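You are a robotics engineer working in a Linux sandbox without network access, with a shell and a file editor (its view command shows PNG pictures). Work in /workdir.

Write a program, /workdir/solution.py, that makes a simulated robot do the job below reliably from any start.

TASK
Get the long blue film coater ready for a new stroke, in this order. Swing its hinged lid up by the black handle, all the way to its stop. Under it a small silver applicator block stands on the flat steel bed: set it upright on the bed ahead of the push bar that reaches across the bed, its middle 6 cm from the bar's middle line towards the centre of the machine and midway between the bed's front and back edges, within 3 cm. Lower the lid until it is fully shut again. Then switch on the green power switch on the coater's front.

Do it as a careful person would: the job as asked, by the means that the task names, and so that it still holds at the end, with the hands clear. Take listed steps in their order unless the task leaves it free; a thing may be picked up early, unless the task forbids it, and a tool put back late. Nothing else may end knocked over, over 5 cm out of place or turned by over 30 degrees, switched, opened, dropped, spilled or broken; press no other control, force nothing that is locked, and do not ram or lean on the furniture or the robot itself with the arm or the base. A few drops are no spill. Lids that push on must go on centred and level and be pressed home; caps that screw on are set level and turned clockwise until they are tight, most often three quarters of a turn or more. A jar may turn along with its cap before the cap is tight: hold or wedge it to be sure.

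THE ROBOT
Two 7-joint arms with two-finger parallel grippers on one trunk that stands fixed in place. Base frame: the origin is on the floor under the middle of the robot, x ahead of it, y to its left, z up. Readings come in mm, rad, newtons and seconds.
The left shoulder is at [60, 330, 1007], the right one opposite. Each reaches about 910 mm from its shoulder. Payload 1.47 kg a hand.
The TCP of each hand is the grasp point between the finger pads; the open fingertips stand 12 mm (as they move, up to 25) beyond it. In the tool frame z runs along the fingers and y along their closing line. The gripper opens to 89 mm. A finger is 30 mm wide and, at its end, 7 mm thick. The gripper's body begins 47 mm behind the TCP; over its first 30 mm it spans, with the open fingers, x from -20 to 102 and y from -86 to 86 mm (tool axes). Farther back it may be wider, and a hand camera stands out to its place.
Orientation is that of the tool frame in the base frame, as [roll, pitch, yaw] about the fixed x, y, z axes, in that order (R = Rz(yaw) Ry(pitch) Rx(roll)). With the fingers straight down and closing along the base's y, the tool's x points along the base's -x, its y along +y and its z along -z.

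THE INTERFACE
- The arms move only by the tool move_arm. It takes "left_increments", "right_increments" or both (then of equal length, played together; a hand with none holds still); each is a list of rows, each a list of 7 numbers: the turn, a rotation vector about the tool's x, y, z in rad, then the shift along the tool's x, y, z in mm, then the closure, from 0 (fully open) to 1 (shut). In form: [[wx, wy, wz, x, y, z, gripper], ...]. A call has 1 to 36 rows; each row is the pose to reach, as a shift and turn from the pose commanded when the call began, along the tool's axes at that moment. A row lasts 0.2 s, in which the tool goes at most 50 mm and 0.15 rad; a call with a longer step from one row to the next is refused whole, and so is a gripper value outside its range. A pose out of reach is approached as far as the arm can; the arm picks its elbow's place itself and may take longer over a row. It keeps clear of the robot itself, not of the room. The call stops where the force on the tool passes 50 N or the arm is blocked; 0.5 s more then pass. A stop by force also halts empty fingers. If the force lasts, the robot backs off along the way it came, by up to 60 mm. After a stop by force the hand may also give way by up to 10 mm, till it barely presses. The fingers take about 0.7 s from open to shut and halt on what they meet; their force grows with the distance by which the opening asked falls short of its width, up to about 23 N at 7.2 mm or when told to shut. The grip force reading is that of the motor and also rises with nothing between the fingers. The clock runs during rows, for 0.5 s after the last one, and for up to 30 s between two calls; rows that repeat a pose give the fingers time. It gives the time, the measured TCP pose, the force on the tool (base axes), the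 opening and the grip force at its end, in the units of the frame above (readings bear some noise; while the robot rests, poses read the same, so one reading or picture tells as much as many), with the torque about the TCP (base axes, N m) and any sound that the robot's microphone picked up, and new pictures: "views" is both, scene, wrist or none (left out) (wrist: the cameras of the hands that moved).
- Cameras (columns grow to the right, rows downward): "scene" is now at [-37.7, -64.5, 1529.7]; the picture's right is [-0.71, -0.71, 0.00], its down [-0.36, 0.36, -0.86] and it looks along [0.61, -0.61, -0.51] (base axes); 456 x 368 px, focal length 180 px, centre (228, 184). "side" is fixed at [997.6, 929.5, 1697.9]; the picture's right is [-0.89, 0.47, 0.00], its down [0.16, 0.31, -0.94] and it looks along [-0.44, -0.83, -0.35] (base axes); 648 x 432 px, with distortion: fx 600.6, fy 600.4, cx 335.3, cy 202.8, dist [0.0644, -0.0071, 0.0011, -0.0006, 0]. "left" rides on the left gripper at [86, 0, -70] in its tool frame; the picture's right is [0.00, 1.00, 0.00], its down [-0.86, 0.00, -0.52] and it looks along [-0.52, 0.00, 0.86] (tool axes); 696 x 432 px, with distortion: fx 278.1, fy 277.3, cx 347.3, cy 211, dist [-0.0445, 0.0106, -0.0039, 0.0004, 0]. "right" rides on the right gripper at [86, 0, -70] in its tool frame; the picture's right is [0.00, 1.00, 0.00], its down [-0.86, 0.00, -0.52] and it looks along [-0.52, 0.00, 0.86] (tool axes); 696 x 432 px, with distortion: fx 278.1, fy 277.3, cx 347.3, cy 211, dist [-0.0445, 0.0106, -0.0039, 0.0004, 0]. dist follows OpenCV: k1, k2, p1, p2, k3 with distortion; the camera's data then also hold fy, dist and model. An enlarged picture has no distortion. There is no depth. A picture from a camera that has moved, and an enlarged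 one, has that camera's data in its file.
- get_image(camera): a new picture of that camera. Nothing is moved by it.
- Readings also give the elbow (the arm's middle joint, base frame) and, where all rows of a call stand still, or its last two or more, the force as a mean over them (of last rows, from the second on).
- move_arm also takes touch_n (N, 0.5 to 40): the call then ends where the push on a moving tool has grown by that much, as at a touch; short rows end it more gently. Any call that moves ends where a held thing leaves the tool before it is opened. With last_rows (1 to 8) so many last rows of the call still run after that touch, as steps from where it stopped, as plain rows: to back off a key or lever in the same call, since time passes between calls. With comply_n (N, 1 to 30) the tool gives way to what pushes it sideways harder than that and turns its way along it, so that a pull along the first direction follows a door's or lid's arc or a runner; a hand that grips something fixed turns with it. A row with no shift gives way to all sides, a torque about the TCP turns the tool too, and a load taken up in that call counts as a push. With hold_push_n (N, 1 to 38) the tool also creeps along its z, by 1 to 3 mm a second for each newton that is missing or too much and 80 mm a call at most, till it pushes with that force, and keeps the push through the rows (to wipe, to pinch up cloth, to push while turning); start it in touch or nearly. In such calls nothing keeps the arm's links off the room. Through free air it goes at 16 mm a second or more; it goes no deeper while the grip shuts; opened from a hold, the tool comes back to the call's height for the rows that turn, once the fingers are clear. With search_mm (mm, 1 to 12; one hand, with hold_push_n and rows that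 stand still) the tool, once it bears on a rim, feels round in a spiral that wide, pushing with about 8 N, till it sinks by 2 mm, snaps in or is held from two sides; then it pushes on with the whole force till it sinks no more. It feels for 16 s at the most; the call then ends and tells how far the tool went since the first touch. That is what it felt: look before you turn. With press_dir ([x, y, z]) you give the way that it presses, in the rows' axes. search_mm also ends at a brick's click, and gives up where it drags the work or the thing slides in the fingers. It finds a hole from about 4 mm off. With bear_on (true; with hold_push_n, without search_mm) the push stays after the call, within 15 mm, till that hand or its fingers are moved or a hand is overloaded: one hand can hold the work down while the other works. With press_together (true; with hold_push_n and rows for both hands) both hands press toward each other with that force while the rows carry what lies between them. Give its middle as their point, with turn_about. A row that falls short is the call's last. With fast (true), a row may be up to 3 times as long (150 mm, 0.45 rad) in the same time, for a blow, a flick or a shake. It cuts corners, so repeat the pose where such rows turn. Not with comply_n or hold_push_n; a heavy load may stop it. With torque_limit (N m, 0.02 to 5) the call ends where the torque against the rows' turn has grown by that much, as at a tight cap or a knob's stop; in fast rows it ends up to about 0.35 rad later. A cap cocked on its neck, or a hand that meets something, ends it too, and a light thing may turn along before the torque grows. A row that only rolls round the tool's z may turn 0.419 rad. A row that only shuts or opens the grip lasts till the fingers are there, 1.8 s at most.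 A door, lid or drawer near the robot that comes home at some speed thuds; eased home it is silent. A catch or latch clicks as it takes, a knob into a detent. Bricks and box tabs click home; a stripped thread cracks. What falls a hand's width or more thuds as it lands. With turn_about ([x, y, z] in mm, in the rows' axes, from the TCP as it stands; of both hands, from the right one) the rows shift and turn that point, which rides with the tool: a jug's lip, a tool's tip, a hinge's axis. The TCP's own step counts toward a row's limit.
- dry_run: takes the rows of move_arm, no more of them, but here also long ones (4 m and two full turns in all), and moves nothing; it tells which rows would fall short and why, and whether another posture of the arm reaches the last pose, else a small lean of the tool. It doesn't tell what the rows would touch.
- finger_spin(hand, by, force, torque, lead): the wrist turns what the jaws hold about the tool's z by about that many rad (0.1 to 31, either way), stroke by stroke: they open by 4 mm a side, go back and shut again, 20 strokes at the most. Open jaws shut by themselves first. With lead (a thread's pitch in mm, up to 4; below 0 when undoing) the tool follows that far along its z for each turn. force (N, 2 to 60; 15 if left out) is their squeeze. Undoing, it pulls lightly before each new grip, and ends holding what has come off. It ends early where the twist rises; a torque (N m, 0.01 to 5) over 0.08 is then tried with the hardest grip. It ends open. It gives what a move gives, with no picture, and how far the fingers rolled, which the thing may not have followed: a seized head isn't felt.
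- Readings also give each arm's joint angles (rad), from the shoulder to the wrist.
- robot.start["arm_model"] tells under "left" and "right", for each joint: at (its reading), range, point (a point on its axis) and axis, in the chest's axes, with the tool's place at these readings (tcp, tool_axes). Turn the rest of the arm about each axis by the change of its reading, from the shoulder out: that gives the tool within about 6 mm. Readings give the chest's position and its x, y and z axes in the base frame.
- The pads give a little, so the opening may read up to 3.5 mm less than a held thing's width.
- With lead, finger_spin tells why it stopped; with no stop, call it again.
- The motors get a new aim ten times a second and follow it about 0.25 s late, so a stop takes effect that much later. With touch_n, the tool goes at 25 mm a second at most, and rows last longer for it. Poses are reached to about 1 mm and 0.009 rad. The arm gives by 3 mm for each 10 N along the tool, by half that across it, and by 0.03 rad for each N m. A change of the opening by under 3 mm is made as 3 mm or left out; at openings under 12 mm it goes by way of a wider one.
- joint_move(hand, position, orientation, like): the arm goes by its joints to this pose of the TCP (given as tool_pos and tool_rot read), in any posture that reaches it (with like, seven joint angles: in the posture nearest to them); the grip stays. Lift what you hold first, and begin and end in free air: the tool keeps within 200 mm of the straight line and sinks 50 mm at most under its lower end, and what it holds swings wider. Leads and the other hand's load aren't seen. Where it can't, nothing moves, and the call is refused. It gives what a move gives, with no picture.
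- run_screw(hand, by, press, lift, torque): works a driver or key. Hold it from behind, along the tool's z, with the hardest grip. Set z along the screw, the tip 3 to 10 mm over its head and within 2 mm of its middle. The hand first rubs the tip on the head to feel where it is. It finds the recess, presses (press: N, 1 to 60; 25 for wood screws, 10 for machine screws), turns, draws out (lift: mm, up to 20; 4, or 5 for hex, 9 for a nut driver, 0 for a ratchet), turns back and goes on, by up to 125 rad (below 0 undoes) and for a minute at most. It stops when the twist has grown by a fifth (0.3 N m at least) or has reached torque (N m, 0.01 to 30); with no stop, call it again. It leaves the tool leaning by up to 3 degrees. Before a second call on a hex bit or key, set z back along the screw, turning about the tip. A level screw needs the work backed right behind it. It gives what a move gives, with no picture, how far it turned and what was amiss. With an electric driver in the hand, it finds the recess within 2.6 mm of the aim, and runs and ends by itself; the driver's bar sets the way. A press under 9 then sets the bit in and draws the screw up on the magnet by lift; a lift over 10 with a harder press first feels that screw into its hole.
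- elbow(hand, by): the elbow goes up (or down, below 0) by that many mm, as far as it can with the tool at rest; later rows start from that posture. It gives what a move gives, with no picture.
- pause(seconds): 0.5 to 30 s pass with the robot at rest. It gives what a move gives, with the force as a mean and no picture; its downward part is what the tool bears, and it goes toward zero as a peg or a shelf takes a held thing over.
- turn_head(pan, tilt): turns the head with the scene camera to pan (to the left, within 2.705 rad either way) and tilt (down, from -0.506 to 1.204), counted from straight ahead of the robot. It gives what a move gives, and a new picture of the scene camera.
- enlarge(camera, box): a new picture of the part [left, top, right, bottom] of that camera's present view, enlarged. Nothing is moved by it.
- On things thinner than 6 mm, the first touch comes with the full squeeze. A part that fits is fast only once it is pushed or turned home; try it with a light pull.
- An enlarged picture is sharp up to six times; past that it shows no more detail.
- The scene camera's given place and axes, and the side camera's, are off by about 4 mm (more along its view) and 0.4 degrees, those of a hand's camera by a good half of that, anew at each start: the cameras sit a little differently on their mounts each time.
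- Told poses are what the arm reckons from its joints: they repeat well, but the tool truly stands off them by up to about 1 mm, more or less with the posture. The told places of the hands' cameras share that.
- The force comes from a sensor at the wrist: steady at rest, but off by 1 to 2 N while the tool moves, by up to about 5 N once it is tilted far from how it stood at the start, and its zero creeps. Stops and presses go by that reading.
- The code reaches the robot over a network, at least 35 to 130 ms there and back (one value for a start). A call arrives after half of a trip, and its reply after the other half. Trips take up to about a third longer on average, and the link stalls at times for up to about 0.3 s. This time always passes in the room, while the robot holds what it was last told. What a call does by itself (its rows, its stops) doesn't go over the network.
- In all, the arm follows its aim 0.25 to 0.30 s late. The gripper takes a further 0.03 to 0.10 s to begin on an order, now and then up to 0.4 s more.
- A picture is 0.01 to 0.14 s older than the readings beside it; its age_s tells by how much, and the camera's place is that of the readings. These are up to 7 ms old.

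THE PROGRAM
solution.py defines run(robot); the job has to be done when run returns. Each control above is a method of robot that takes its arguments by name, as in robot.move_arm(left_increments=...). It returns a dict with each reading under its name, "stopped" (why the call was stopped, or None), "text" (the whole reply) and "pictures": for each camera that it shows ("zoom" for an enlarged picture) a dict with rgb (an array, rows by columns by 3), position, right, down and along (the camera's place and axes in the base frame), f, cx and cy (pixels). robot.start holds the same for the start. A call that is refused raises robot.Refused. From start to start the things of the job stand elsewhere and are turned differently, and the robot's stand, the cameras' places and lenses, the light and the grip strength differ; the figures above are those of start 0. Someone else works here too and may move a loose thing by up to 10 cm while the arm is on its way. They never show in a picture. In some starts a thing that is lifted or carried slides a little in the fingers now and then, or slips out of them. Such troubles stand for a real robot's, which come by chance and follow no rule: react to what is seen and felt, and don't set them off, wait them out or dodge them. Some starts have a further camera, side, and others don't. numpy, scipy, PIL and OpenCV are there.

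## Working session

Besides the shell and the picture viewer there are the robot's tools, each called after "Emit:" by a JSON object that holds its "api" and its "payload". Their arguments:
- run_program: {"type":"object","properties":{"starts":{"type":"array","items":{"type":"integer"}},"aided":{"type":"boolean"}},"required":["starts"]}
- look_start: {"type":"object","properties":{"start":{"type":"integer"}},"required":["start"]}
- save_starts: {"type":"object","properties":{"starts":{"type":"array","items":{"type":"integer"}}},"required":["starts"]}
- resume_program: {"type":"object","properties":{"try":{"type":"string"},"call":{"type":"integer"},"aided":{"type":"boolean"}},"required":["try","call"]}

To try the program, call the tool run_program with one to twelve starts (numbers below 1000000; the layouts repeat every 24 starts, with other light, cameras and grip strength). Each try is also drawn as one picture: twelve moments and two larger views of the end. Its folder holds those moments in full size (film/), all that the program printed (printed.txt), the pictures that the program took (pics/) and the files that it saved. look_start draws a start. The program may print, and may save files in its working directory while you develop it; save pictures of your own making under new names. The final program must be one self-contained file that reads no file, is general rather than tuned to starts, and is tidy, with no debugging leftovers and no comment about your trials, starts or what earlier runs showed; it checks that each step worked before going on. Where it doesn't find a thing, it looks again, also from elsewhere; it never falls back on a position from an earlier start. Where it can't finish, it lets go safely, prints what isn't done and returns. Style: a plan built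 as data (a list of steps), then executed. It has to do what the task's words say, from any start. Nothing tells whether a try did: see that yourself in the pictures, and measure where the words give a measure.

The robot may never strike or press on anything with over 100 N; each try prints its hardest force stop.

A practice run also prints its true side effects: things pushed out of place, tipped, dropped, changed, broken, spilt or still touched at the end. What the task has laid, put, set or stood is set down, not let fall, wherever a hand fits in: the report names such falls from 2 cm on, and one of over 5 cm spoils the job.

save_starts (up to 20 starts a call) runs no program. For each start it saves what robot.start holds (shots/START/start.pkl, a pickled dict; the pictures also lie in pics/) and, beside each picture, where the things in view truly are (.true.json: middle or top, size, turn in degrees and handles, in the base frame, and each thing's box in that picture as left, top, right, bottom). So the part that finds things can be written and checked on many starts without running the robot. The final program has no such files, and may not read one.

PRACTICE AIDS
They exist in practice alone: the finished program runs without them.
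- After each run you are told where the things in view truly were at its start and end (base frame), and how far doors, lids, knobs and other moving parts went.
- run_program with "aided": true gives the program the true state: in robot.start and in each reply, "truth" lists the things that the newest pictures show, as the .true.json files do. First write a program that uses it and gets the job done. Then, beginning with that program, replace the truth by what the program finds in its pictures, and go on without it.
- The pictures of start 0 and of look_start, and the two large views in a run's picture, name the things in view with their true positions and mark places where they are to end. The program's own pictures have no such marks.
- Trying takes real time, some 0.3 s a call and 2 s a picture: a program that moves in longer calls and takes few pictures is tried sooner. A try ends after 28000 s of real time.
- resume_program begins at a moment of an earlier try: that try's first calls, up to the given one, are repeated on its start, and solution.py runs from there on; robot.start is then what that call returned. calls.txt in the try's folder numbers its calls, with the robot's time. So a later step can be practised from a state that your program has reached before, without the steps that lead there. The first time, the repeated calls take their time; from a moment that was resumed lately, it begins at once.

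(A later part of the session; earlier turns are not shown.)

View /workdir/pics/all_scene.png

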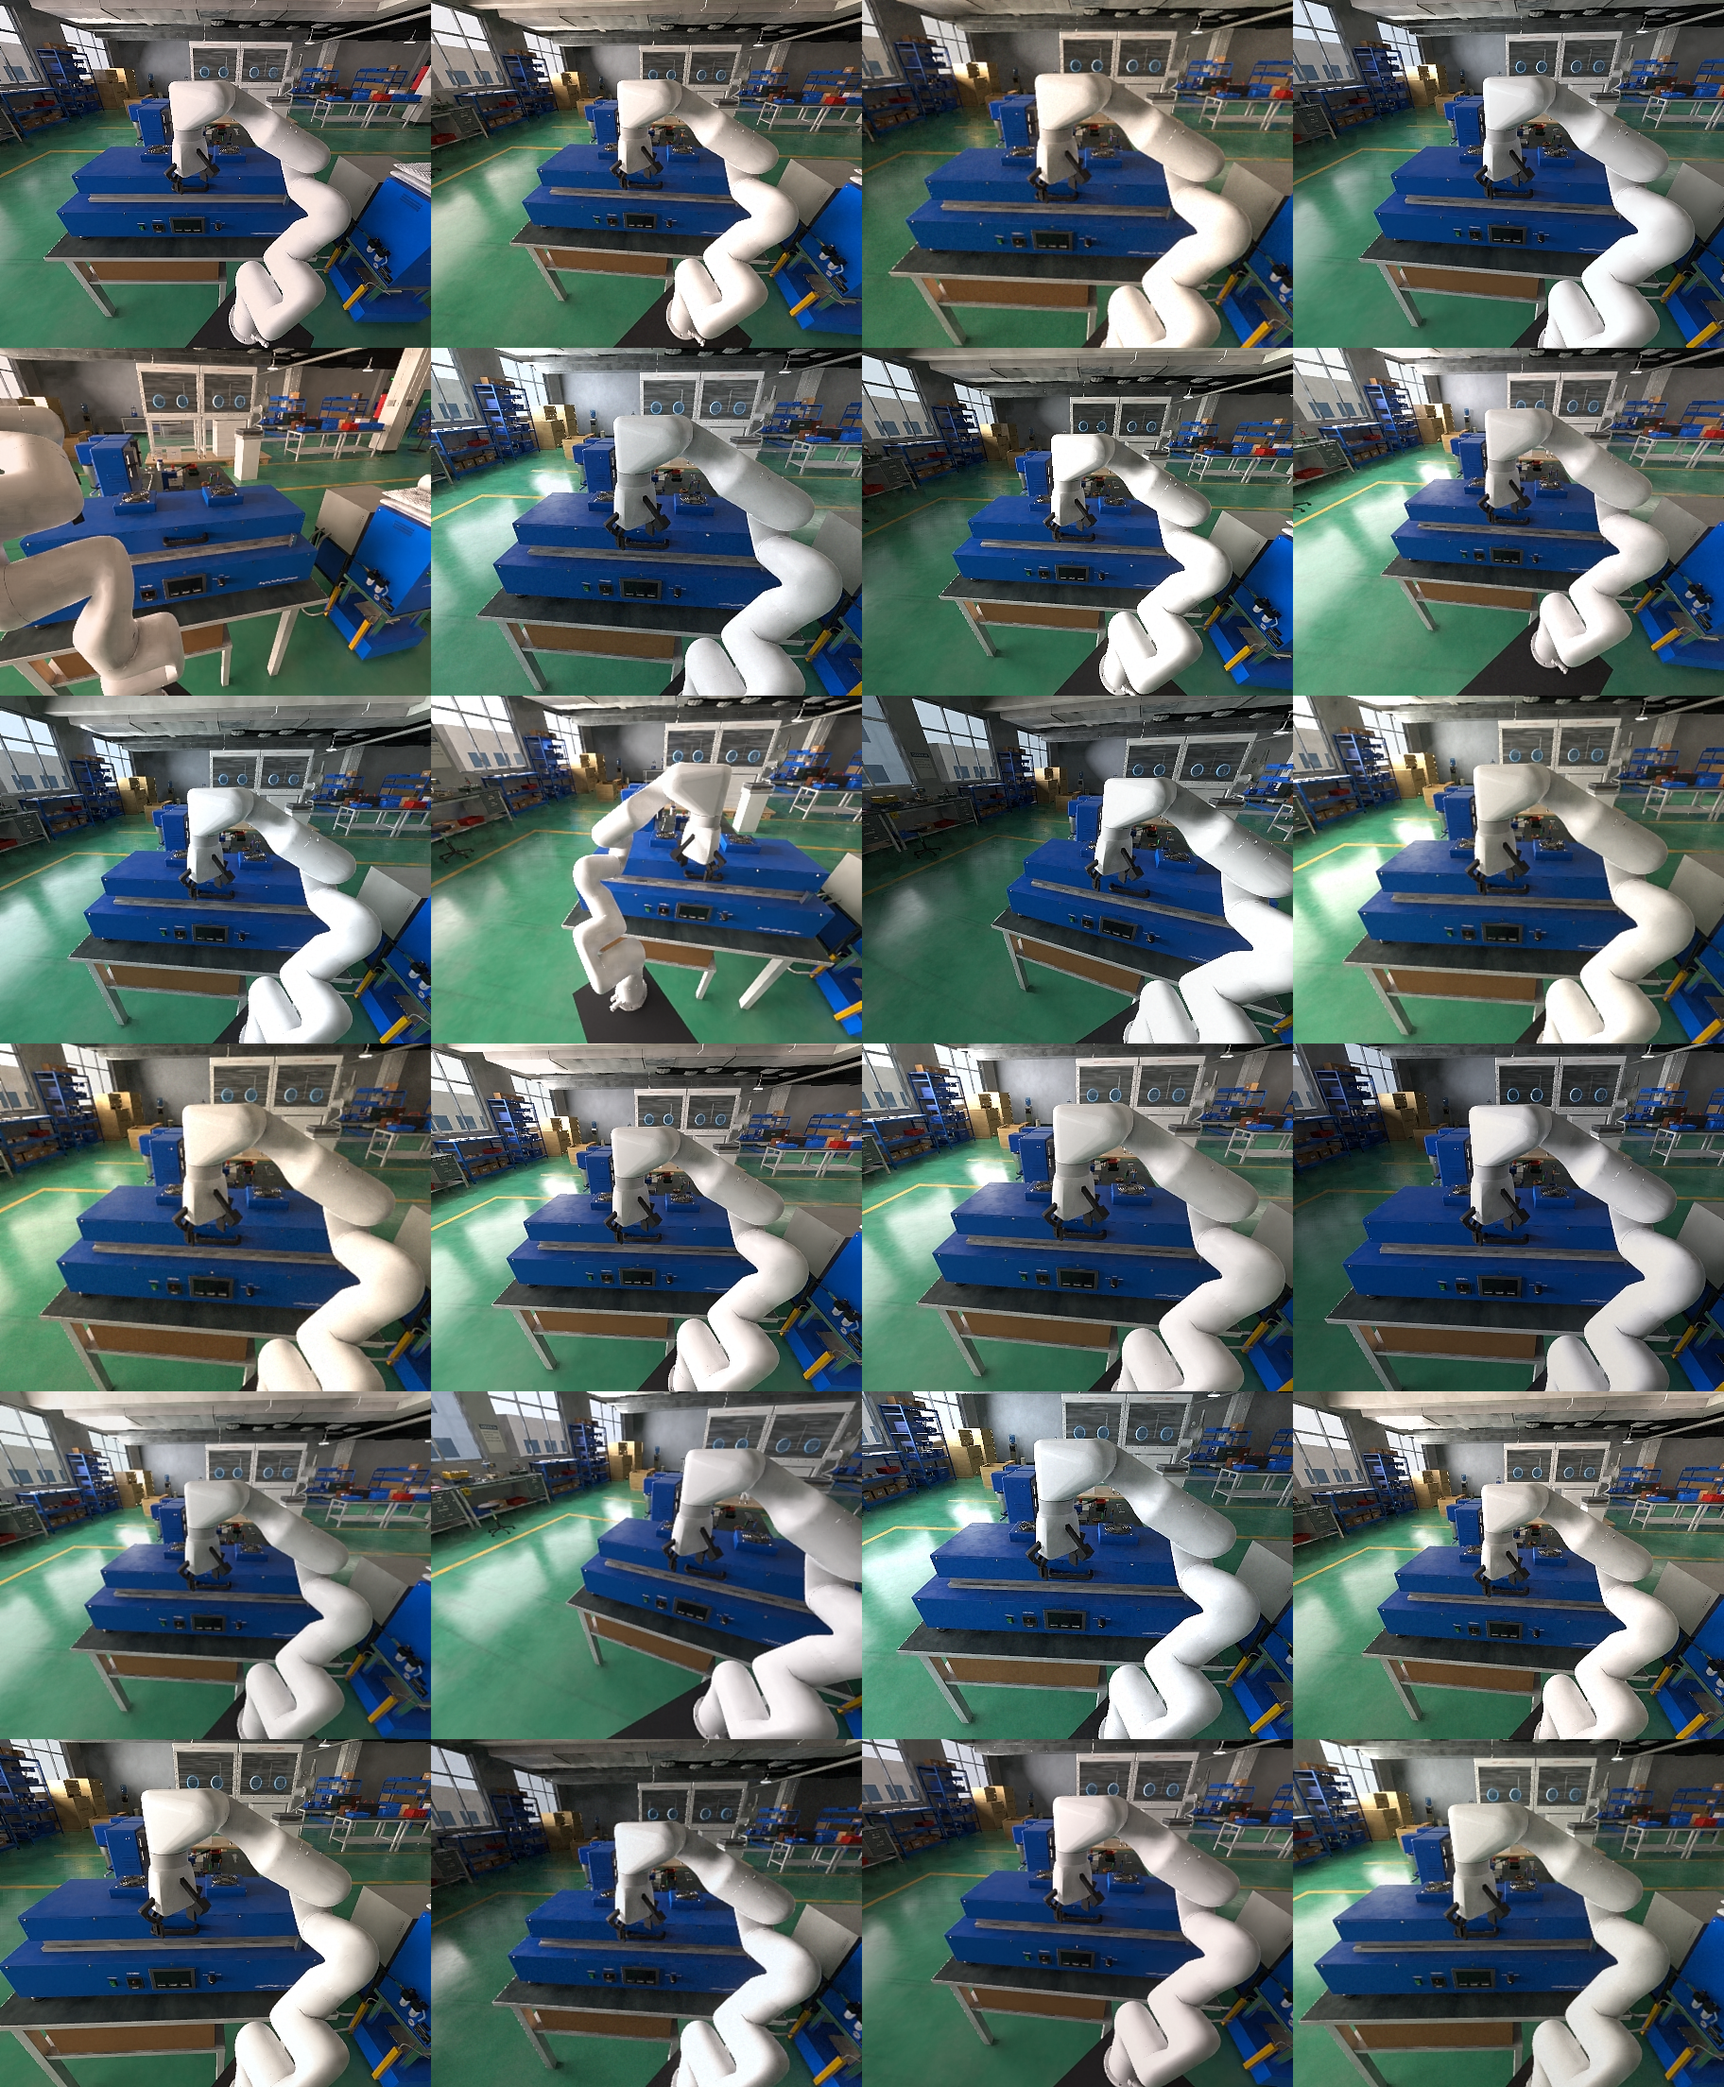

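View /workdir/pics/all_right.png

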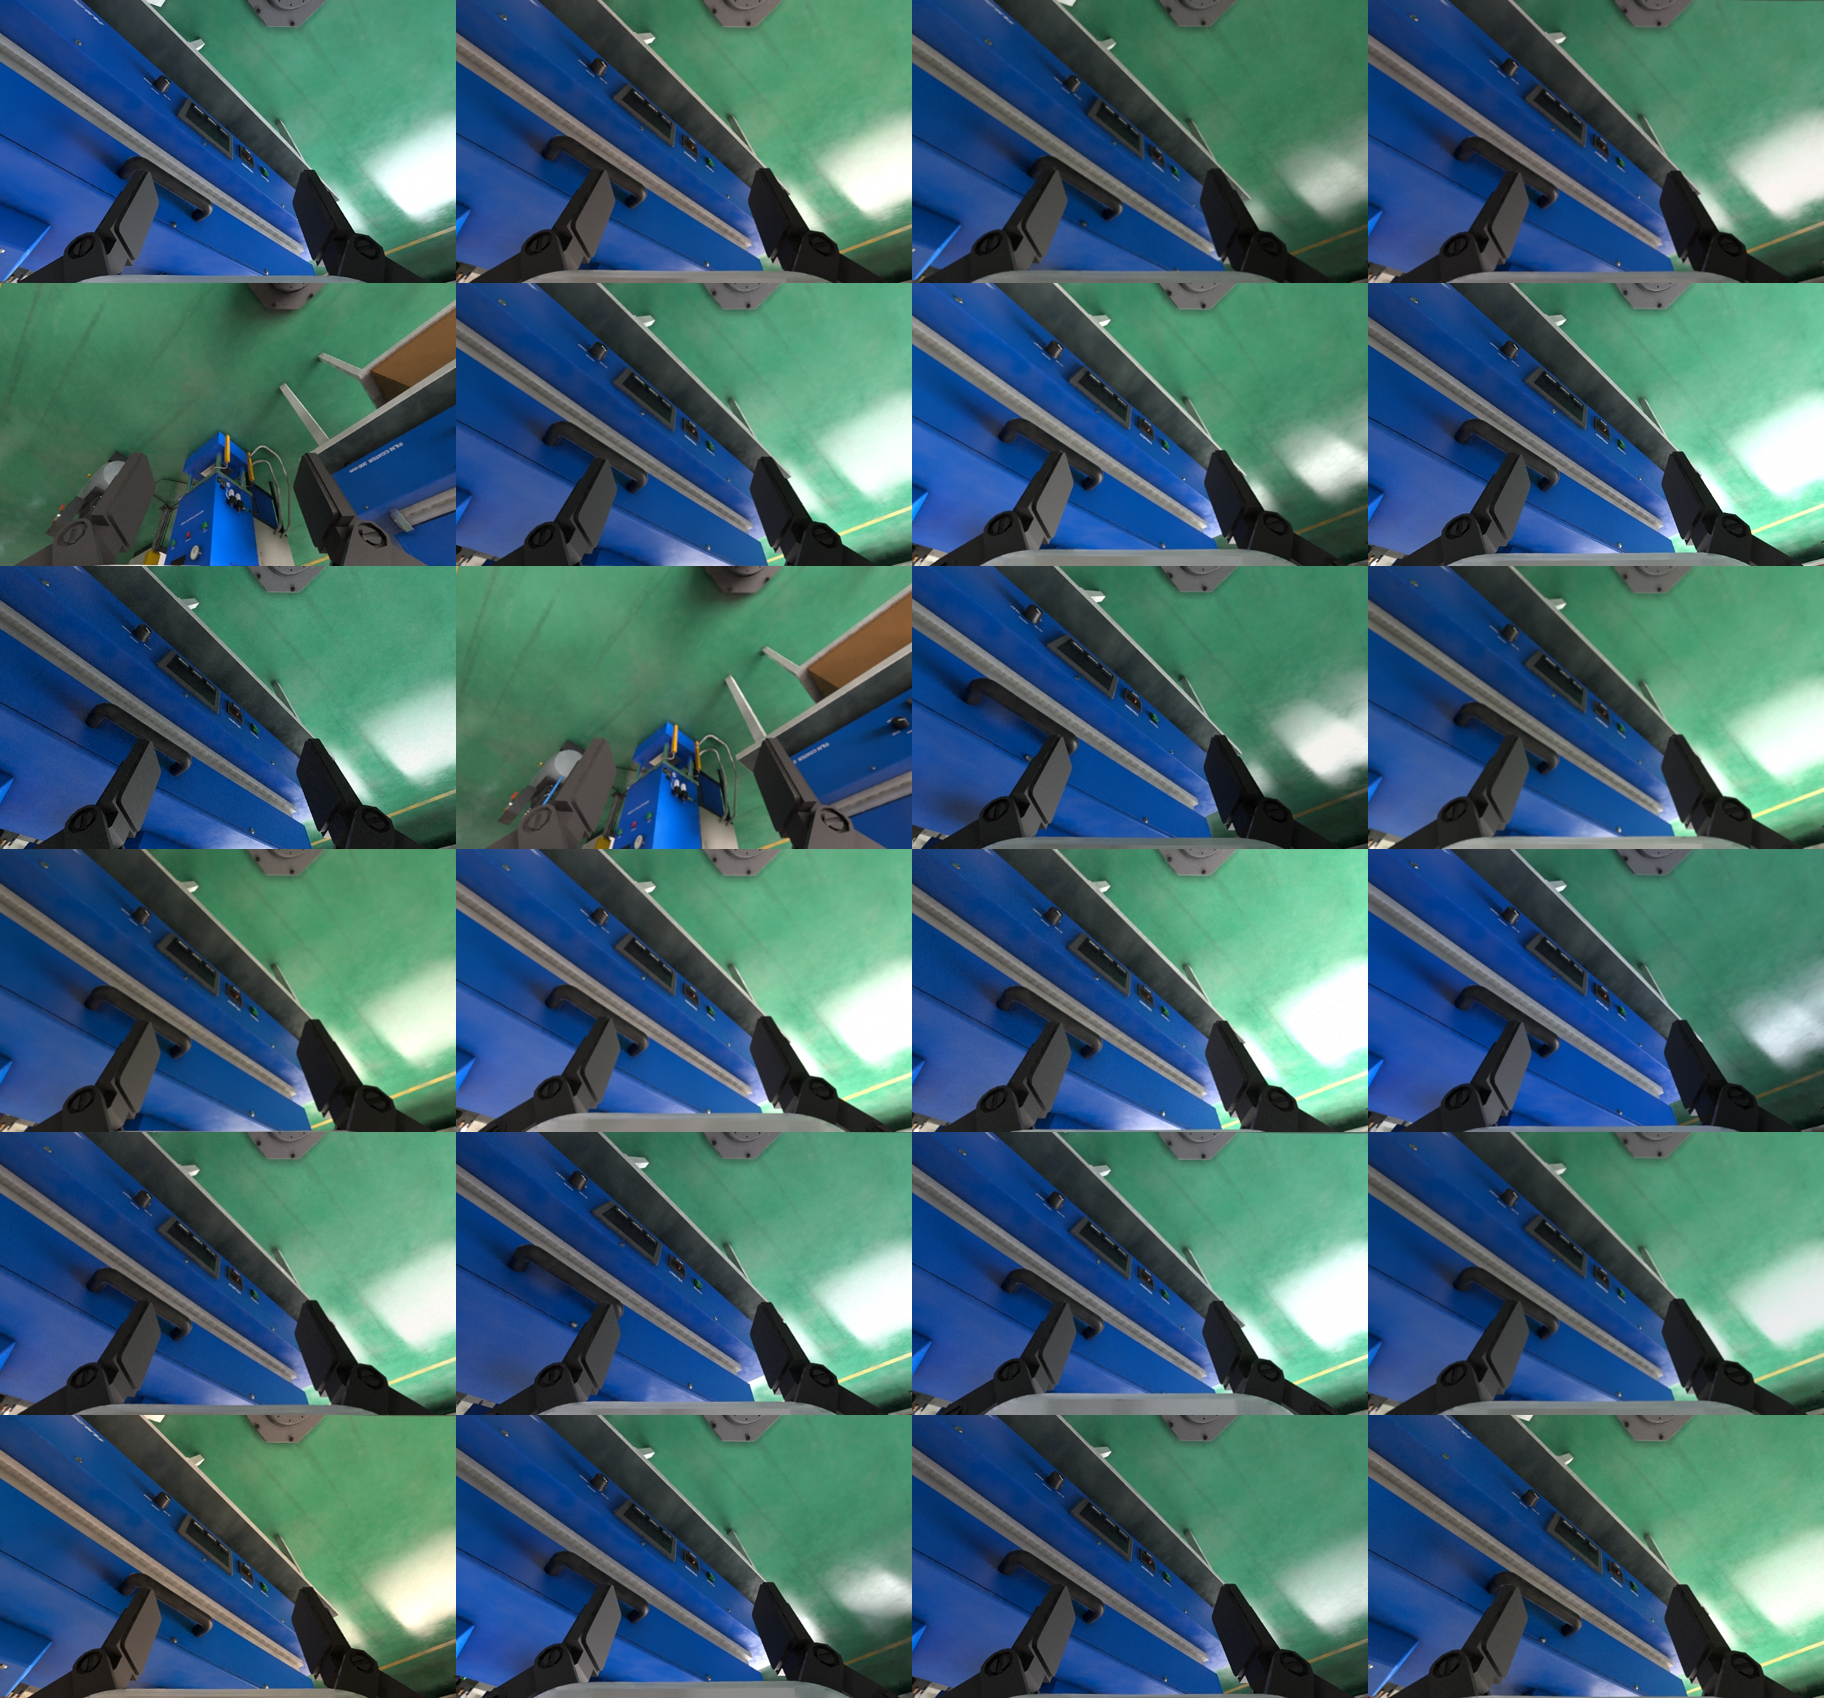

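```bash
mkdir -p /workdir/dev; cd /workdir/dev; cat > kin.py <<'E'
import numpy as np, pickle
from scipy.spatial.transform import Rotation as Rot
from scipy.optimize import least_squares
class Arm:
    def __init__(s,m,chest):
        s.at=np.array(m['at']); s.ax=np.array(m['axis']); s.ax/=np.linalg.norm(s.ax,axis=1)[:,None]
        s.pt=np.array(m['point'])+chest; s.rng=np.array(m['range']); s.tcp=np.array(m['tcp'])+chest
        s.R=np.array(m['tool_axes']).T
    def fk(s,q):
        R=np.eye(3); t=np.zeros(3); P=[]; A=[]
        for i in range(7):
            P.append(R@s.pt[i]+t); A.append(R@s.ax[i])
            Ri=Rot.from_rotvec(s.ax[i]*(q[i]-s.at[i])).as_matrix()
            t=t+R@(s.pt[i]-Ri@s.pt[i]); R=R@Ri
        return R@s.tcp+t,R@s.R,np.array(P),np.array(A)
    def ik(s,p,R,q0,it=100):
        q=np.array(q0,float)
        for _ in range(it):
            t,Q,P,A=s.fk(q)
            e=np.r_[(p-t)/300,Rot.from_matrix(R@Q.T).as_rotvec()]
            if np.linalg.norm(e)<1e-4: return q,True
            J=np.vstack([np.cross(A,t-P).T/300,A.T])
            dq=J.T@np.linalg.solve(J@J.T+1e-3*np.eye(6),e)
            q=np.clip(q+dq*min(1,0.3/np.abs(dq).max()),s.rng[:,0],s.rng[:,1])
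        return q,False
def load(st,side):
    d=pickle.load(open(f'/workdir/shots/{st}/start.pkl','rb'))
    return Arm(d['arm_model'][side],np.array(d['chest position'])),d
if __name__=='__main__':
    np.set_printoptions(precision=2,suppress=True,linewidth=150)
    for side in ('right','left'):
        a,d=load(0,side)
        print(side,*a.fk(np.zeros(7)),sep='\n')
    a,d=load(4,'left'); print(d['text'])
    a,d=load(9,'left'); print(d['text'])
E
python3 kin.py
```

```text
right
[ -41.09 -329.93 1889.53]
[[-1. -0.  0.]
 [ 0. -1. -0.]
 [ 0. -0.  1.]]
[[  60.   -330.   1007.2 ]
 [  60.   -330.   1007.2 ]
 [  59.97 -329.95 1300.15]
 [ 112.51 -329.98 1300.14]
 [  34.92 -330.02 1642.67]
 [  34.92 -330.02 1642.67]
 [ -41.1  -329.98 1739.73]]
[[ 0.  0.  1.]
 [ 0.  1.  0.]
 [-0.  0.  1.]
 [ 0.  1.  0.]
 [-0. -0.  1.]
 [ 0.  1.  0.]
 [ 0. -0.  1.]]
left
[ -40.98  330.01 1889.53]
[[-1.  0. -0.]
 [-0. -1.  0.]
 [-0.  0.  1.]]
[[  60.    330.   1007.2 ]
 [  60.    330.   1007.2 ]
 [  59.98  329.99 1300.17]
 [ 112.54  329.95 1300.21]
 [  35.01  329.99 1642.7 ]
 [  35.01  329.99 1642.7 ]
 [ -40.99  329.96 1739.73]]
[[ 0.  0. -1.]
 [-0.  1.  0.]
 [-0.  0. -1.]
 [ 0.  1.  0.]
 [ 0. -0. -1.]
 [-0.  1. -0.]
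 [ 0. -0. -1.]]
time_s: 0.0
left_tool_pos: [185.5, 710.1, 1229.7]
left_tool_rot: [3.142, 0.0, -3.14]
left_ft_force: [0.0, 0.0, 0.0]
left_ft_torque: [0.0, 0.0, 0.0]
left_width: 88.9
left_grip_force: 0.1
left_joint angles: [-0.901, -0.122, -0.307, 1.396, -0.04, 1.862, 1.925]
left_elbow: [56.1, 351.0, 1304.3]
right_tool_pos: [326.9, -330.2, 1229.4]
right_tool_rot: [-3.142, 0.0, 3.141]
right_ft_force: [0.0, 0.0, 0.0]
right_ft_torque: [0.0, 0.0, 0.0]
right_width: 88.9
right_grip_force: 0.0
right_joint angles: [1.136, -0.73, -0.52, 1.724, -0.382, 2.046, -2.59]
right_elbow: [16.0, -488.0, 1255.9]
chest position: [-0.1, -0.1, 1007.0]
chest axes: [[1.0, 0.0, 0.0], [0.0, 1.0, 0.0], [0.0, 0.0, 1.0]]
head pan, tilt: [0.574, 0.541]
time_s: 0.0
left_tool_pos: [327.0, 329.5, 1229.3]
left_tool_rot: [3.14, 0.0, 3.14]
left_ft_force: [0.0, 0.0, 0.0]
left_ft_torque: [0.0, 0.0, 0.0]
left_width: 88.7
left_grip_force: 0.1
left_joint angles: [1.564, -0.913, -0.571, 1.688, -0.559, 2.204, -2.304]
left_elbow: [87.2, 534.9, 1221.1]
right_tool_pos: [327.2, -329.7, 1229.6]
right_tool_rot: [-3.142, 0.0, 3.141]
right_ft_force: [0.0, 0.0, 0.0]
right_ft_torque: [0.0, 0.0, 0.0]
right_width: 88.7
right_grip_force: 0.0
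right_joint angles: [1.136, -0.73, -0.52, 1.724, -0.382, 2.046, -2.59]
right_elbow: [16.0, -487.1, 1256.0]
chest position: [-0.1, -0.2, 1007.1]
chest axes: [[1.0, 0.0, 0.0], [0.0, 1.0, 0.0], [0.0, 0.0, 1.0]]
head pan, tilt: [0.944, 0.607]
```

Emit:
{"api": "look_start", "payload": {"start": 4}}

```text
time_s: 0.0
left_tool_pos: [185.5, 710.1, 1229.7]
left_tool_rot: [3.142, 0.0, -3.14]
left_ft_force: [0.0, 0.0, 0.0]
left_ft_torque: [0.0, 0.0, 0.0]
left_width: 88.9
left_grip_force: 0.1
left_joint angles: [-0.901, -0.122, -0.307, 1.396, -0.04, 1.862, 1.925]
left_elbow: [56.1, 351.0, 1304.3]
right_tool_pos: [326.9, -330.2, 1229.4]
right_tool_rot: [-3.142, 0.0, 3.141]
right_ft_force: [0.0, 0.0, 0.0]
right_ft_torque: [0.0, 0.0, 0.0]
right_width: 88.9
right_grip_force: 0.0
right_joint angles: [1.136, -0.73, -0.52, 1.724, -0.382, 2.046, -2.59]
right_elbow: [16.0, -488.0, 1255.9]
chest position: [-0.1, -0.1, 1007.0]
chest axes: [[1.0, 0.0, 0.0], [0.0, 1.0, 0.0], [0.0, 0.0, 1.0]]
head pan, tilt: [0.574, 0.541]
pictures: runs/003_start4/pics/000_scene.png, runs/003_start4/pics/000_right.png, runs/003_start4/pics/000_left.png, runs/003_start4/pics/000_side.png
```

View /workdir/runs/003_start4/pics/000_side.png

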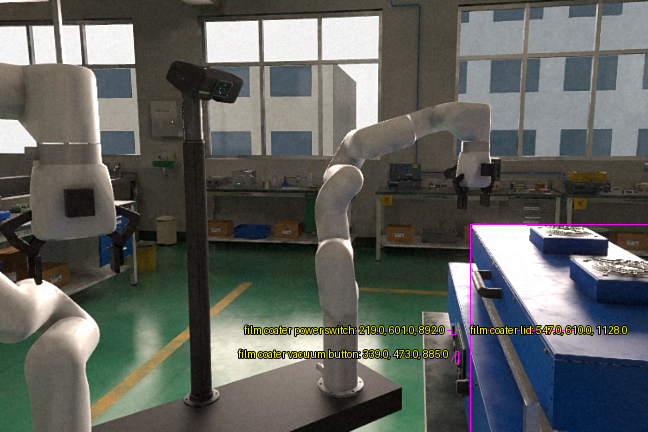

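```bash
cd /workdir/dev; cat > lib.py <<'E'
import numpy as np, pickle, cv2
from scipy.spatial.transform import Rotation as Rot
np.set_printoptions(precision=2,suppress=True,linewidth=150)
def unit(v):
    v=np.asarray(v,float); return v/np.linalg.norm(v)
def frame(z,x):
    z=unit(z); x=unit(np.asarray(x,float)-z*np.dot(x,z)); return np.column_stack([x,np.cross(z,x),z])
def rot(axis,deg): return Rot.from_rotvec(unit(axis)*np.radians(deg)).as_matrix()
class H:
    def __init__(s,robot,hand=None):
        s.r=robot; s.last=robot.start; s.log=[]
        t={x['name']:x for x in robot.start.get('truth',[])} if isinstance(robot.start.get('truth',[]),list) else None
        s.t=t; s.grip=0.0
    def setframe(s,h,yaw):
        s.o=np.array(h,float); a=np.array([np.cos(np.radians(yaw)),np.sin(np.radians(yaw)),0])
        s.M=np.column_stack([-a,[a[1],-a[0],0],[0,0,1]]); s.hand='right' if s.o[1]<0 else 'left'
        s.sync()
    def sync(s):
        s.p,s.R=s.meas()
    def meas(s):
        return s.M.T@(np.array(s.last[s.hand+'_tool_pos'])-s.o), s.M.T@Rot.from_euler('xyz',s.last[s.hand+'_tool_rot']).as_matrix()
    def rows(s,poses,grip):
        return [[*Rot.from_matrix(s.R.T@R).as_rotvec(),*(s.R.T@(p-s.p)),grip] for p,R in poses]
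    def line(s,p,R,step=40,turn=0.12,a=None):
        p0,R0=a if a else (s.p,s.R)
        p=np.array(p,float); rv=Rot.from_matrix(R0.T@R).as_rotvec()
        n=int(max(1,np.ceil(np.linalg.norm(p-p0)/step),np.ceil(np.linalg.norm(rv)/turn)))
        return [(p0+(p-p0)*k/n,R0@Rot.from_rotvec(rv*k/n).as_matrix()) for k in range(1,n+1)]
    def play(s,poses,grip=None,say=True,**kw):
        if grip is not None: s.grip=grip
        kw.setdefault('views','none')
        for i in range(0,len(poses),36):
            part=poses[i:i+36]
            s.last=s.r.move_arm(**{s.hand+'_increments':[[float(v) for v in r] for r in s.rows(part,s.grip)]},**kw)
            s.p,s.R=part[-1]
            if s.last['stopped']:
                if say: s.say()
                s.sync(); return s.last
        if say: s.say()
        return s.last
    def go(s,p,R=None,grip=None,step=40,**kw):
        return s.play(s.line(p,s.R if R is None else R,step),grip,**kw)
    def say(s,tag=''):
        p,R=s.meas(); l=s.last; h=s.hand
        print(tag,'t',l['time_s'],'p',p,'err',p-s.p,'%.3f'%np.linalg.norm(Rot.from_matrix(R.T@s.R).as_rotvec()),'F',s.M.T@l[h+'_ft_force'],'T',s.M.T@l[h+'_ft_torque'],'w',l[h+'_width'],'g',l[h+'_grip_force'],'q',np.array(l[h+'_joint angles']),'elb',(s.M.T@(np.array(l[h+'_elbow'])-s.o)).round(),l['stopped'] or '')
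    def pic(s,cam=None,name=None,box=None):
        cam=cam or s.hand
        r=s.r.get_image(camera=cam) if box is None else s.r.enlarge(camera=cam,box=box)
        p=list(r['pictures'].values())[0]
        if name: pickle.dump(dict(pic=p,o=s.o,M=s.M,truth=r.get('truth')),open(name+'.pkl','wb'))
        return r
    def joint(s,p,R,like=None):
        kw={} if like is None else {'like':[float(v) for v in like]}
        s.last=s.r.joint_move(hand=s.hand,position=[float(v) for v in s.o+s.M@np.array(p,float)],orientation=[float(v) for v in Rot.from_matrix(s.M@R).as_euler('xyz')],**kw)
        s.p,s.R=np.array(p,float),R; s.say('joint')
def setup(robot):
    h=H(robot); tr=robot.start['truth']
    if isinstance(tr,dict): tr=tr['things']
    l=[x for x in tr if x['name']=='film coater lid'][0]
    h.setframe(l['handles'][0],np.degrees(np.arctan2(l['axis'][1],l['axis'][0])))
    return h
def down(pitch,yaw=0,roll=0):
    """tool z pitched down from +Y, yawed to the left; roll 0: camera below/behind"""
    return rot([0,0,1],yaw)@rot([1,0,0],-pitch)@frame([0,1,0],[0,0,-1])@rot([0,0,1],roll)
E
cat > e1.py <<'E'
def run(robot):
    h=setup(robot); print(type(robot.start['truth']), h.o, h.p, h.R)
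    h.go([-15,-150,137],down(80)); h.pic(name='v0')
    h.go([-15,-130,60],down(60)); h.pic(name='v1')
    print(h.last['text'])
    h.go([-130,-130,-50],down(50,20)); h.pic(name='v2')
    h.go([-230,-110,-130],down(45,20)); h.pic(name='v3')
    h.go([-230,-120,50],down(60,0)); h.pic(name='v4')
    h.go([-230,-120,150],down(75,-30)); h.pic(name='v5')
    h.pic('scene','s0')
E
cat lib.py e1.py > ../solution.py
```

```text
(no output)
```

Emit:
{"api": "run_program", "payload": {"starts": [0], "aided": true}}

```text
start 0: the program ran to its end; ended at 11 s after 13 calls; force stops 0; side effects: none; picture: runs/004_start0/film.png
truly, at the start (base frame, mm): film coater lid middle [610.0, -547.0, 1128.0], turned to -0.0 degrees (shut 0.0, open 75.0); film coater power switch middle [601.0, -219.0, 892.0], turned to -12.0 degrees (shut -12.0, open 12.0); film coater speed dial middle [341.0, -468.0, 906.0], turned to 0.0 degrees (shut 0.0, open 120.0); film coater home button middle [412.0, -400.0, 885.0], slid to -0.0 (shut 0.0, open 2.0); film coater coat button middle [443.0, -369.0, 885.0], slid to -0.0 (shut 0.0, open 2.0); film coater vacuum button middle [473.0, -339.0, 885.0], slid to -0.0 (shut 0.0, open 2.0); film coater heat button middle [543.0, -272.0, 874.0], slid to -0.0 (shut 0.0, open 2.0)
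truly, at the end (base frame, mm): film coater lid middle [610.0, -547.0, 1128.0], turned to -0.0 degrees (shut 0.0, open 75.0); film coater power switch middle [601.0, -219.0, 892.0], turned to -12.0 degrees (shut -12.0, open 12.0); film coater heat button middle [543.0, -272.0, 874.0], slid to -0.0 (shut 0.0, open 2.0); film coater vacuum button middle [473.0, -339.0, 885.0], slid to -0.0 (shut 0.0, open 2.0); film coater coat button middle [443.0, -369.0, 885.0], slid to -0.0 (shut 0.0, open 2.0); film coater home button middle [412.0, -400.0, 885.0], slid to -0.0 (shut 0.0, open 2.0)
truly, parts that move: film coater lid turns from 0 (shut) to 75 (open) degrees: -0 at the start, -0 to -0 on the way, -0 at the end; film coater power switch turns from -12 (shut) to 12 (open) degrees: -12 at the start, -12 to -12 on the way, -12 at the end; film coater speed dial turns from 0 (shut) to 120 (open) degrees: 0 at the start, 0 to 0 on the way, 0 at the end; film coater home button slides from 0 (shut) to 2 (open) mm: -0 at the start, -0 to -0 on the way, -0 at the end; film coater coat button slides from 0 (shut) to 2 (open) mm: -0 at the start, -0 to -0 on the way, -0 at the end; film coater vacuum button slides from 0 (shut) to 2 (open) mm: -0 at the start, -0 to -0 on the way, -0 at the end; film coater heat button slides from 0 (shut) to 2 (open) mm: -0 at the start, -0 to -0 on the way, -0 at the end; film coater push bar slides from 0 (shut) to 200 (open) mm: 0 at the start, 0 to 0 on the way, 0 at the end
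<class 'list'> [ 457. -411. 1092.] [  34.58 -149.13  137.5 ] [[ 0.71 -0.71  0.  ]
 [-0.71 -0.71  0.  ]
 [ 0.   -0.   -1.  ]]
 t 2.0 p [ -15.56 -150.19  136.8 ] err [-0.56 -0.19 -0.2 ] 0.007 F [-0.07  0.07 -0.1 ] T [-0.01 -0.01  0.01] w 88.7 g 0.1 q [ 0.9  -0.58 -0.35  1.76 -0.38  1.87 -1.88] elb [ 339. -307.  187.] 
 t 3.4 p [ -15.63 -130.74   60.5 ] err [-0.63 -0.74  0.5 ] 0.004 F [-0.35  0.07 -0.6 ] T [ 0.01 -0.03 -0.01] w 88.7 g 0.1 q [ 0.85 -0.77 -0.23  2.23 -0.68  1.59 -1.72] elb [ 390. -315.  161.] 
time_s: 3.4
left_tool_pos: [326.8, 329.9, 1229.5]
left_tool_rot: [-3.141, 0.0, 3.14]
left_ft_force: [0.1, 0.3, -0.1]
left_ft_torque: [-0.05, 0.02, 0.01]
left_width: 88.7
left_grip_force: 0.1
left_joint angles: [1.562, -0.915, -0.569, 1.689, -0.557, 2.203, -2.306]
left_elbow: [86.9, 535.0, 1221.0]
right_tool_pos: [375.6, -307.5, 1152.5]
right_tool_rot: [-3.138, 0.525, 2.36]
right_ft_force: [0.3, 0.2, -0.6]
right_ft_torque: [-0.03, 0.01, -0.01]
right_width: 88.7
right_grip_force: 0.1
right_joint angles: [0.85, -0.77, -0.23, 2.234, -0.682, 1.593, -1.719]
right_elbow: [-40.9, -464.0, 1252.9]
right joints allow a turn about the tool's z of: [6.283, -1.92]
chest position: [-0.1, -0.0, 1007.2]
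chest axes: [[1.0, 0.0, 0.0001], [0.0, 1.0, -0.0001], [-0.0001, 0.0001, 1.0]]
head pan, tilt: [-0.787, 0.539]
 t 5.0 p [-129.26 -130.39  -49.6 ] err [ 0.74 -0.39  0.4 ] 0.008 F [-0.14 -0.   -0.7 ] T [0.08 0.03 0.01] w 88.7 g 0.1 q [ 0.91 -0.58 -0.34  2.5  -0.95  1.02 -1.66] elb [ 340. -306.  187.] 
 t 6.8 p [-229.88 -110.1  -130.6 ] err [ 0.12 -0.1  -0.6 ] 0.003 F [-0.14 -0.42 -0.8 ] T [ 0.12  0.02 -0.03] w 88.7 g 0.0 q [ 0.88 -0.09 -0.38  2.34 -1.15  0.71 -1.36] elb [ 200. -321.  211.] 
 t 8.5 p [-229.6  -119.71   50.8 ] err [0.4  0.29 0.8 ] 0.006 F [-0.35  0.21 -0.1 ] T [ 0.01 -0.03 -0.01] w 88.7 g 0.2 q [ 0.9  -0.05 -0.33  1.7  -0.53  1.39 -1.71] elb [ 187. -325.  210.] 
 t 10.4 p [-229.88 -119.85  150.1 ] err [0.12 0.15 0.1 ] 0.006 F [-0.28 -0.14 -0.5 ] T [ 0.03 -0.04  0.01] w 88.7 g 0.1 q [ 0.72  0.46 -0.5   0.65 -0.05  2.08 -1.6 ] elb [  54. -301.  157.]
```

```bash
cd /workdir; ls runs/004_start0 runs/004_start0/pics; cat runs/004_start0/calls.txt | cut -c1-200 | head -5; cat > dev/mont.py <<'E'
import sys
from PIL import Image
out=sys.argv[1]; cols=int(sys.argv[2]); sc=float(sys.argv[3]); ims=[Image.open(f).convert('RGB') for f in sys.argv[4:]]
w=int(max(i.width for i in ims)*sc); h=int(max(i.height for i in ims)*sc)
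W=Image.new('RGB',(w*cols,h*((len(ims)+cols-1)//cols)))
for k,i in enumerate(ims): W.paste(i.resize((int(i.width*sc),int(i.height*sc)),Image.LANCZOS),((k%cols)*w,(k//cols)*h))
W.save(out)
E
python3 dev/mont.py pics/m.png 2 1 runs/004_start0/pics/0{02,04,06,08,10,12}_right.png
```

```text
runs/004_start0:
calls.txt
film
film.png
pics
printed.txt
s0.pkl
solution.py
v0.pkl
v1.pkl
v2.pkl
v3.pkl
v4.pkl
v5.pkl

runs/004_start0/pics:
000_left.json
000_left.png
000_right.json
000_right.png
000_scene.json
000_scene.png
000_side.json
000_side.png
002_right.json
002_right.png
004_right.json
004_right.png
006_right.json
006_right.png
009_right.json
009_right.png
011_right.json
011_right.png
014_right.json
014_right.png
015_scene.json
015_scene.png
1 2.0 s move_arm
2 2.2 s get_image
3 3.4 s move_arm
4 3.5 s get_image
5 5.0 s move_armTraceback (most recent call last):
  File "/workdir/dev/mont.py", line 3, in <module>
    out=sys.argv[1]; cols=int(sys.argv[2]); sc=float(sys.argv[3]); ims=[Image.open(f).convert('RGB') for f in sys.argv[4:]]
                                                                        ~~~~~~~~~~^^^
    fp = builtins.open(filename, "rb")
FileNotFoundError: [Errno 2] No such file or directory: 'runs/004_start0/pics/008_right.png'
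```

View /workdir/pics/m.png

```text
The path /workdir/pics/m.png does not exist. Please provide a valid path.
```

```bash
cd /workdir; python3 dev/mont.py pics/m.png 2 1 runs/004_start0/pics/0{02,04,06,09,11,14}_right.png; cat runs/004_start0/calls.txt
```

```text
1 2.0 s move_arm
2 2.2 s get_image
3 3.4 s move_arm
4 3.5 s get_image
5 5.0 s move_arm
6 5.1 s get_image
7 6.8 s move_arm
8 6.9 s get_image
9 8.5 s move_arm
10 8.6 s get_image
11 10.4 s move_arm
12 10.5 s get_image
13 10.6 s get_image
```

View /workdir/pics/m.png

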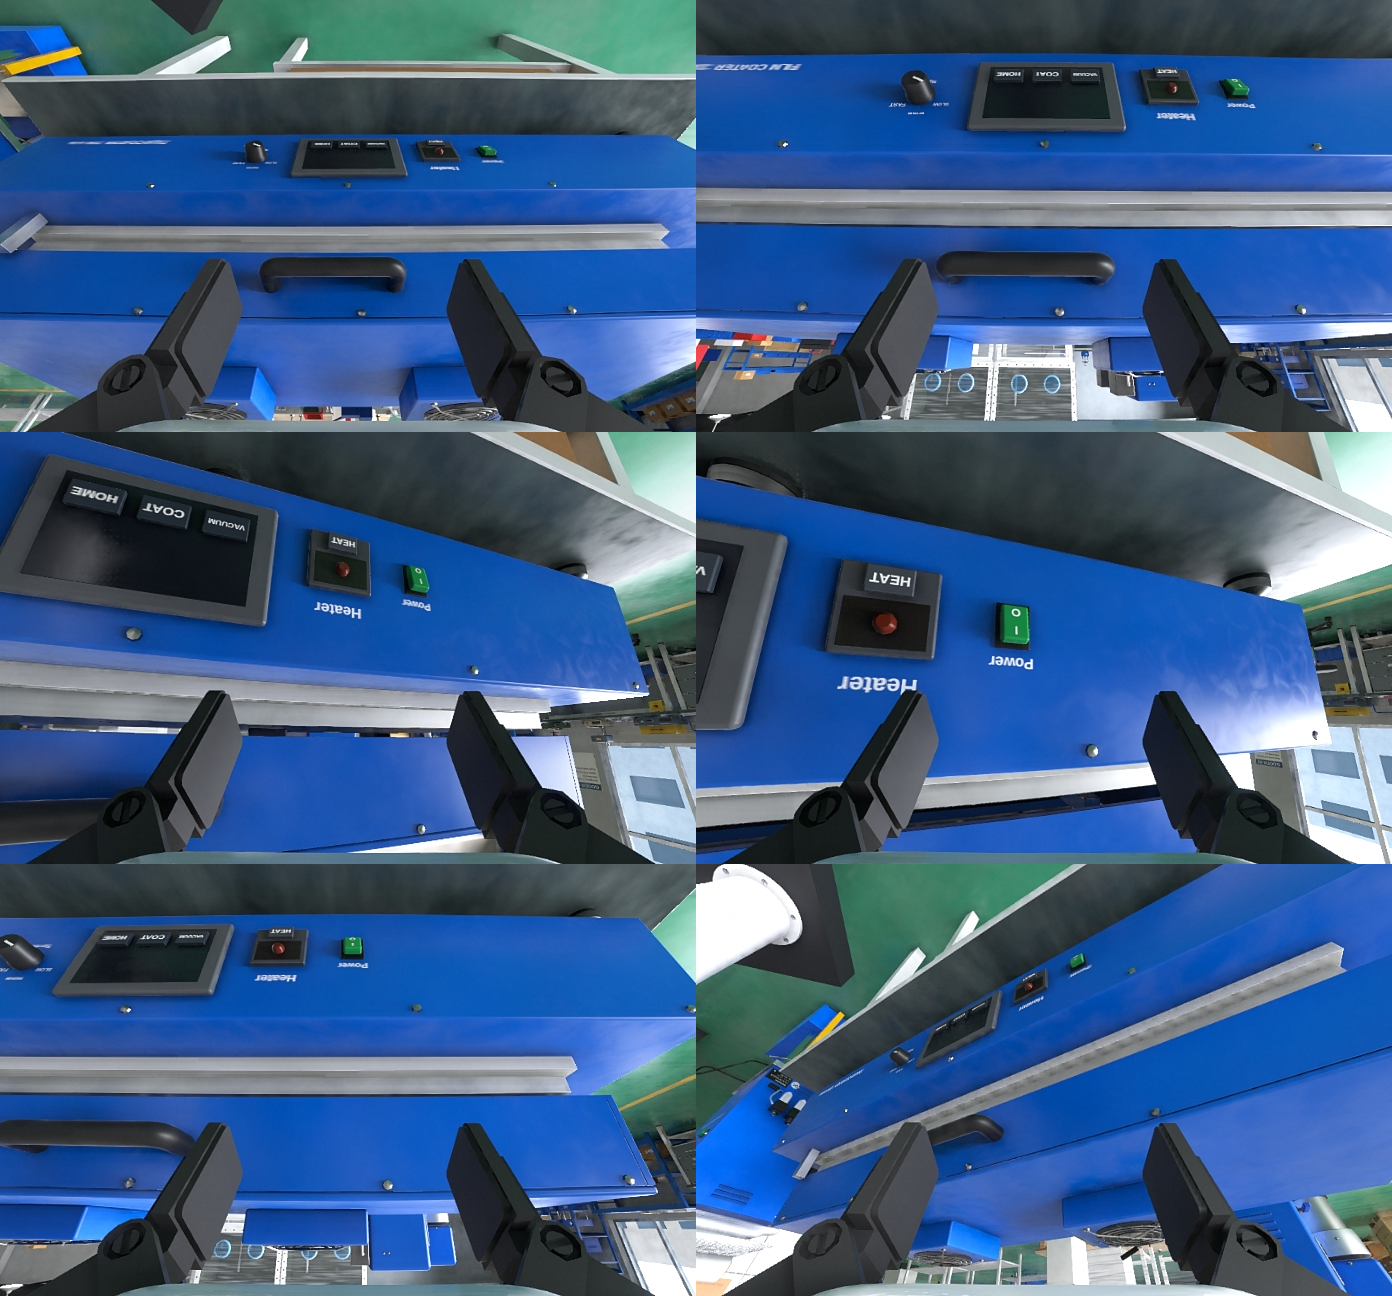

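```bash
cd /workdir/dev; cat > geo.py <<'E'
import numpy as np, pickle, cv2
np.set_printoptions(precision=1,suppress=True,linewidth=150)
class V:
    def __init__(s,f):
        d=pickle.load(open(f,'rb')); p=d['pic']; s.d=d
        s.rgb=p['rgb']; s.c=d['M'].T@(p['position']-d['o']); s.R=d['M'].T@np.column_stack([p['right'],p['down'],p['along']])
        s.K=np.array([[p['f'],0,p['cx']],[0,p.get('fy',p['f']),p['cy']],[0,0,1.]]); s.D=np.array(p.get('dist',np.zeros(5)),float)
    def ray(s,u):
        x=cv2.undistortPoints(np.array([[u]],float),s.K,s.D).ravel(); d=s.R@np.r_[x,1]; return d/np.linalg.norm(d)
    def proj(s,P):
        Q=(np.asarray(P,float).reshape(-1,3)-s.c)@s.R
        z=np.maximum(Q[:,2],1e-3); x=Q[:,0]/z; y=Q[:,1]/z; r=x*x+y*y; k1,k2,p1,p2,k3=s.D
        g=1+k1*r+k2*r*r
        u=np.c_[(x*g+2*p1*x*y+p2*(r+2*x*x))*s.K[0,0]+s.K[0,2],(y*g+p1*(r+2*y*y)+2*p2*x*y)*s.K[1,1]+s.K[1,2]]
        u[(Q[:,2]<1)|(r>4)]=-1e4
        return u
    def on(s,u,axis,val):
        d=s.ray(u); return s.c+d*(val-s.c[axis])/d[axis]
    def ortho(s,o,a,b,w,h,res):
        i,j=np.meshgrid(np.arange(int(w/res))*res,np.arange(int(h/res))*res)
        P=np.array(o,float)+i[...,None]*np.array(a)+j[...,None]*np.array(b)
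        u=s.proj(P).reshape(*i.shape,2).astype(np.float32)
        return cv2.remap(s.rgb,u[...,0],u[...,1],cv2.INTER_CUBIC)
def tri(*obs):
    A=np.zeros((3,3)); b=np.zeros(3)
    for v,u in obs:
        d=v.ray(u); N=np.eye(3)-np.outer(d,d); A+=N; b+=N@v.c
    P=np.linalg.solve(A,b)
    return P,np.array([np.linalg.norm(v.proj(P)[0]-u) for v,u in obs])
def grid(img,x0,y0,res,dy=-1,step=50):
    img=img.copy(); H,W=img.shape[:2]
    for x in range(int(np.ceil(x0/step))*step,int(x0+W*res),step):
        i=int(round((x-x0)/res)); img[::4,min(i,W-1)]=(255,255,0); cv2.putText(img,str(x),(i+2,10),0,0.35,(255,255,0))
    ys=sorted([y0,y0+dy*H*res])
    for y in range(int(np.ceil(ys[0]/step))*step,int(ys[1])+1,step):
        j=int(round((y-y0)*dy/res)); img[min(j,H-1),::4]=(255,255,0); cv2.putText(img,str(y),(2,j-2),0,0.35,(255,255,0))
    return img
def save(n,img): cv2.imwrite('/workdir/pics/'+n+'.png',img[...,::-1])
E
cat > t1.py <<'E'
from geo import *
v=[V(f'../runs/004_start0/v{i}.pkl') for i in range(6)]
o=lambda i,x,y:(v[i],(x-696*(i%2),y-432*(i//2)))
print('lid screw mid',tri(o(0,361,312),o(1,1057,310),o(5,968,1166)))
print('lid screw L1',tri(o(0,572,310),o(1,1301,310),o(2,421,829),o(4,387,1185),o(5,1155,1112)))
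print('lid screw R1',tri(o(0,138,311),o(1,803,306)))
print('base screw mid',tri(o(0,347,185),o(1,1044,144),o(2,133,633),o(4,125,1009),o(5,950,1058)))
print('base screw L',tri(o(0,552,184),o(1,1317,146),o(2,474,669),o(3,1092,750),o(4,417,1008)))
print('base screw LL',tri(o(2,637,687),o(3,1315,735),o(4,692,1009)))
print('red',tri(o(0,438,152),o(1,1173,88),o(2,343,569),o(3,885,622),o(4,278,948)))
print('green',tri(o(0,487,151),o(1,1236,88),o(2,417,580),o(3,1014,624),o(4,352,946)))
print('rail end',tri(o(0,668,232),o(4,577,1069),o(5,1343,950)))
print('lid top left corner',tri(o(4,657,1192),o(2,583,812)))
print('base bottom left',tri(o(2,612,586),o(3,1301,604),o(4,638,918)))
print('base top left',tri(o(2,649,697),o(3,1332,745)))
print('lid bot left',tri(o(2,569,736),o(4,614,1096)))
ims=[grid(v[i].ortho([-620,-30,-110],[1,0,0],[0,0,-1],1000,180,0.7),-620,-110,0.7) for i in (1,4,2)]
ims+=[grid(v[i].ortho([-620,36,80],[1,0,0],[0,0,-1],1000,200,0.7),-620,80,0.7) for i in (1,)]
save('m',np.vstack(ims))
E
python3 t1.py
```

```text
lid screw mid (array([-30.1,  35.1,  35.1]), array([0.7, 0.7, 0.1]))
lid screw L1 (array([-266.7,   34.7,   37.1]), array([1.2, 1.1, 0.7, 1.3, 0.6]))
lid screw R1 (array([221.3,  37.9,  34.8]), array([0.2, 0.2]))
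base screw mid (array([ -16.4,  -30.7, -114.2]), array([0.8, 1. , 0.9, 0.4, 0.9]))
base screw L (array([-297.3,  -29.7, -113.9]), array([0.3, 0.6, 0.6, 0.6, 0.4]))
base screw LL (array([-570.7,  -30.6, -111.5]), array([1.7, 1.9, 0.6]))
red (array([-158.4,  -38. , -190.7]), array([1.6, 2.1, 0.9, 1.6, 1.1]))
green (array([-237.3,  -33.9, -198.9]), array([0.4, 1.4, 0.2, 2. , 1.1]))
rail end (array([-494. ,   39.6,  -85.4]), array([0.3, 0.5, 0.5]))
lid top left corner (array([-520.6,   41.5,   47.2]), array([0.6, 0.4]))
base bottom left (array([-602.7,  -27.6, -269. ]), array([0.7, 0.6, 0.3]))
base top left (array([-613.3,  -22.8,  -99.2]), array([0.2, 0.1]))
lid bot left (array([-519.6,   36.7,  -49.7]), array([0.1, 0.1]))
```

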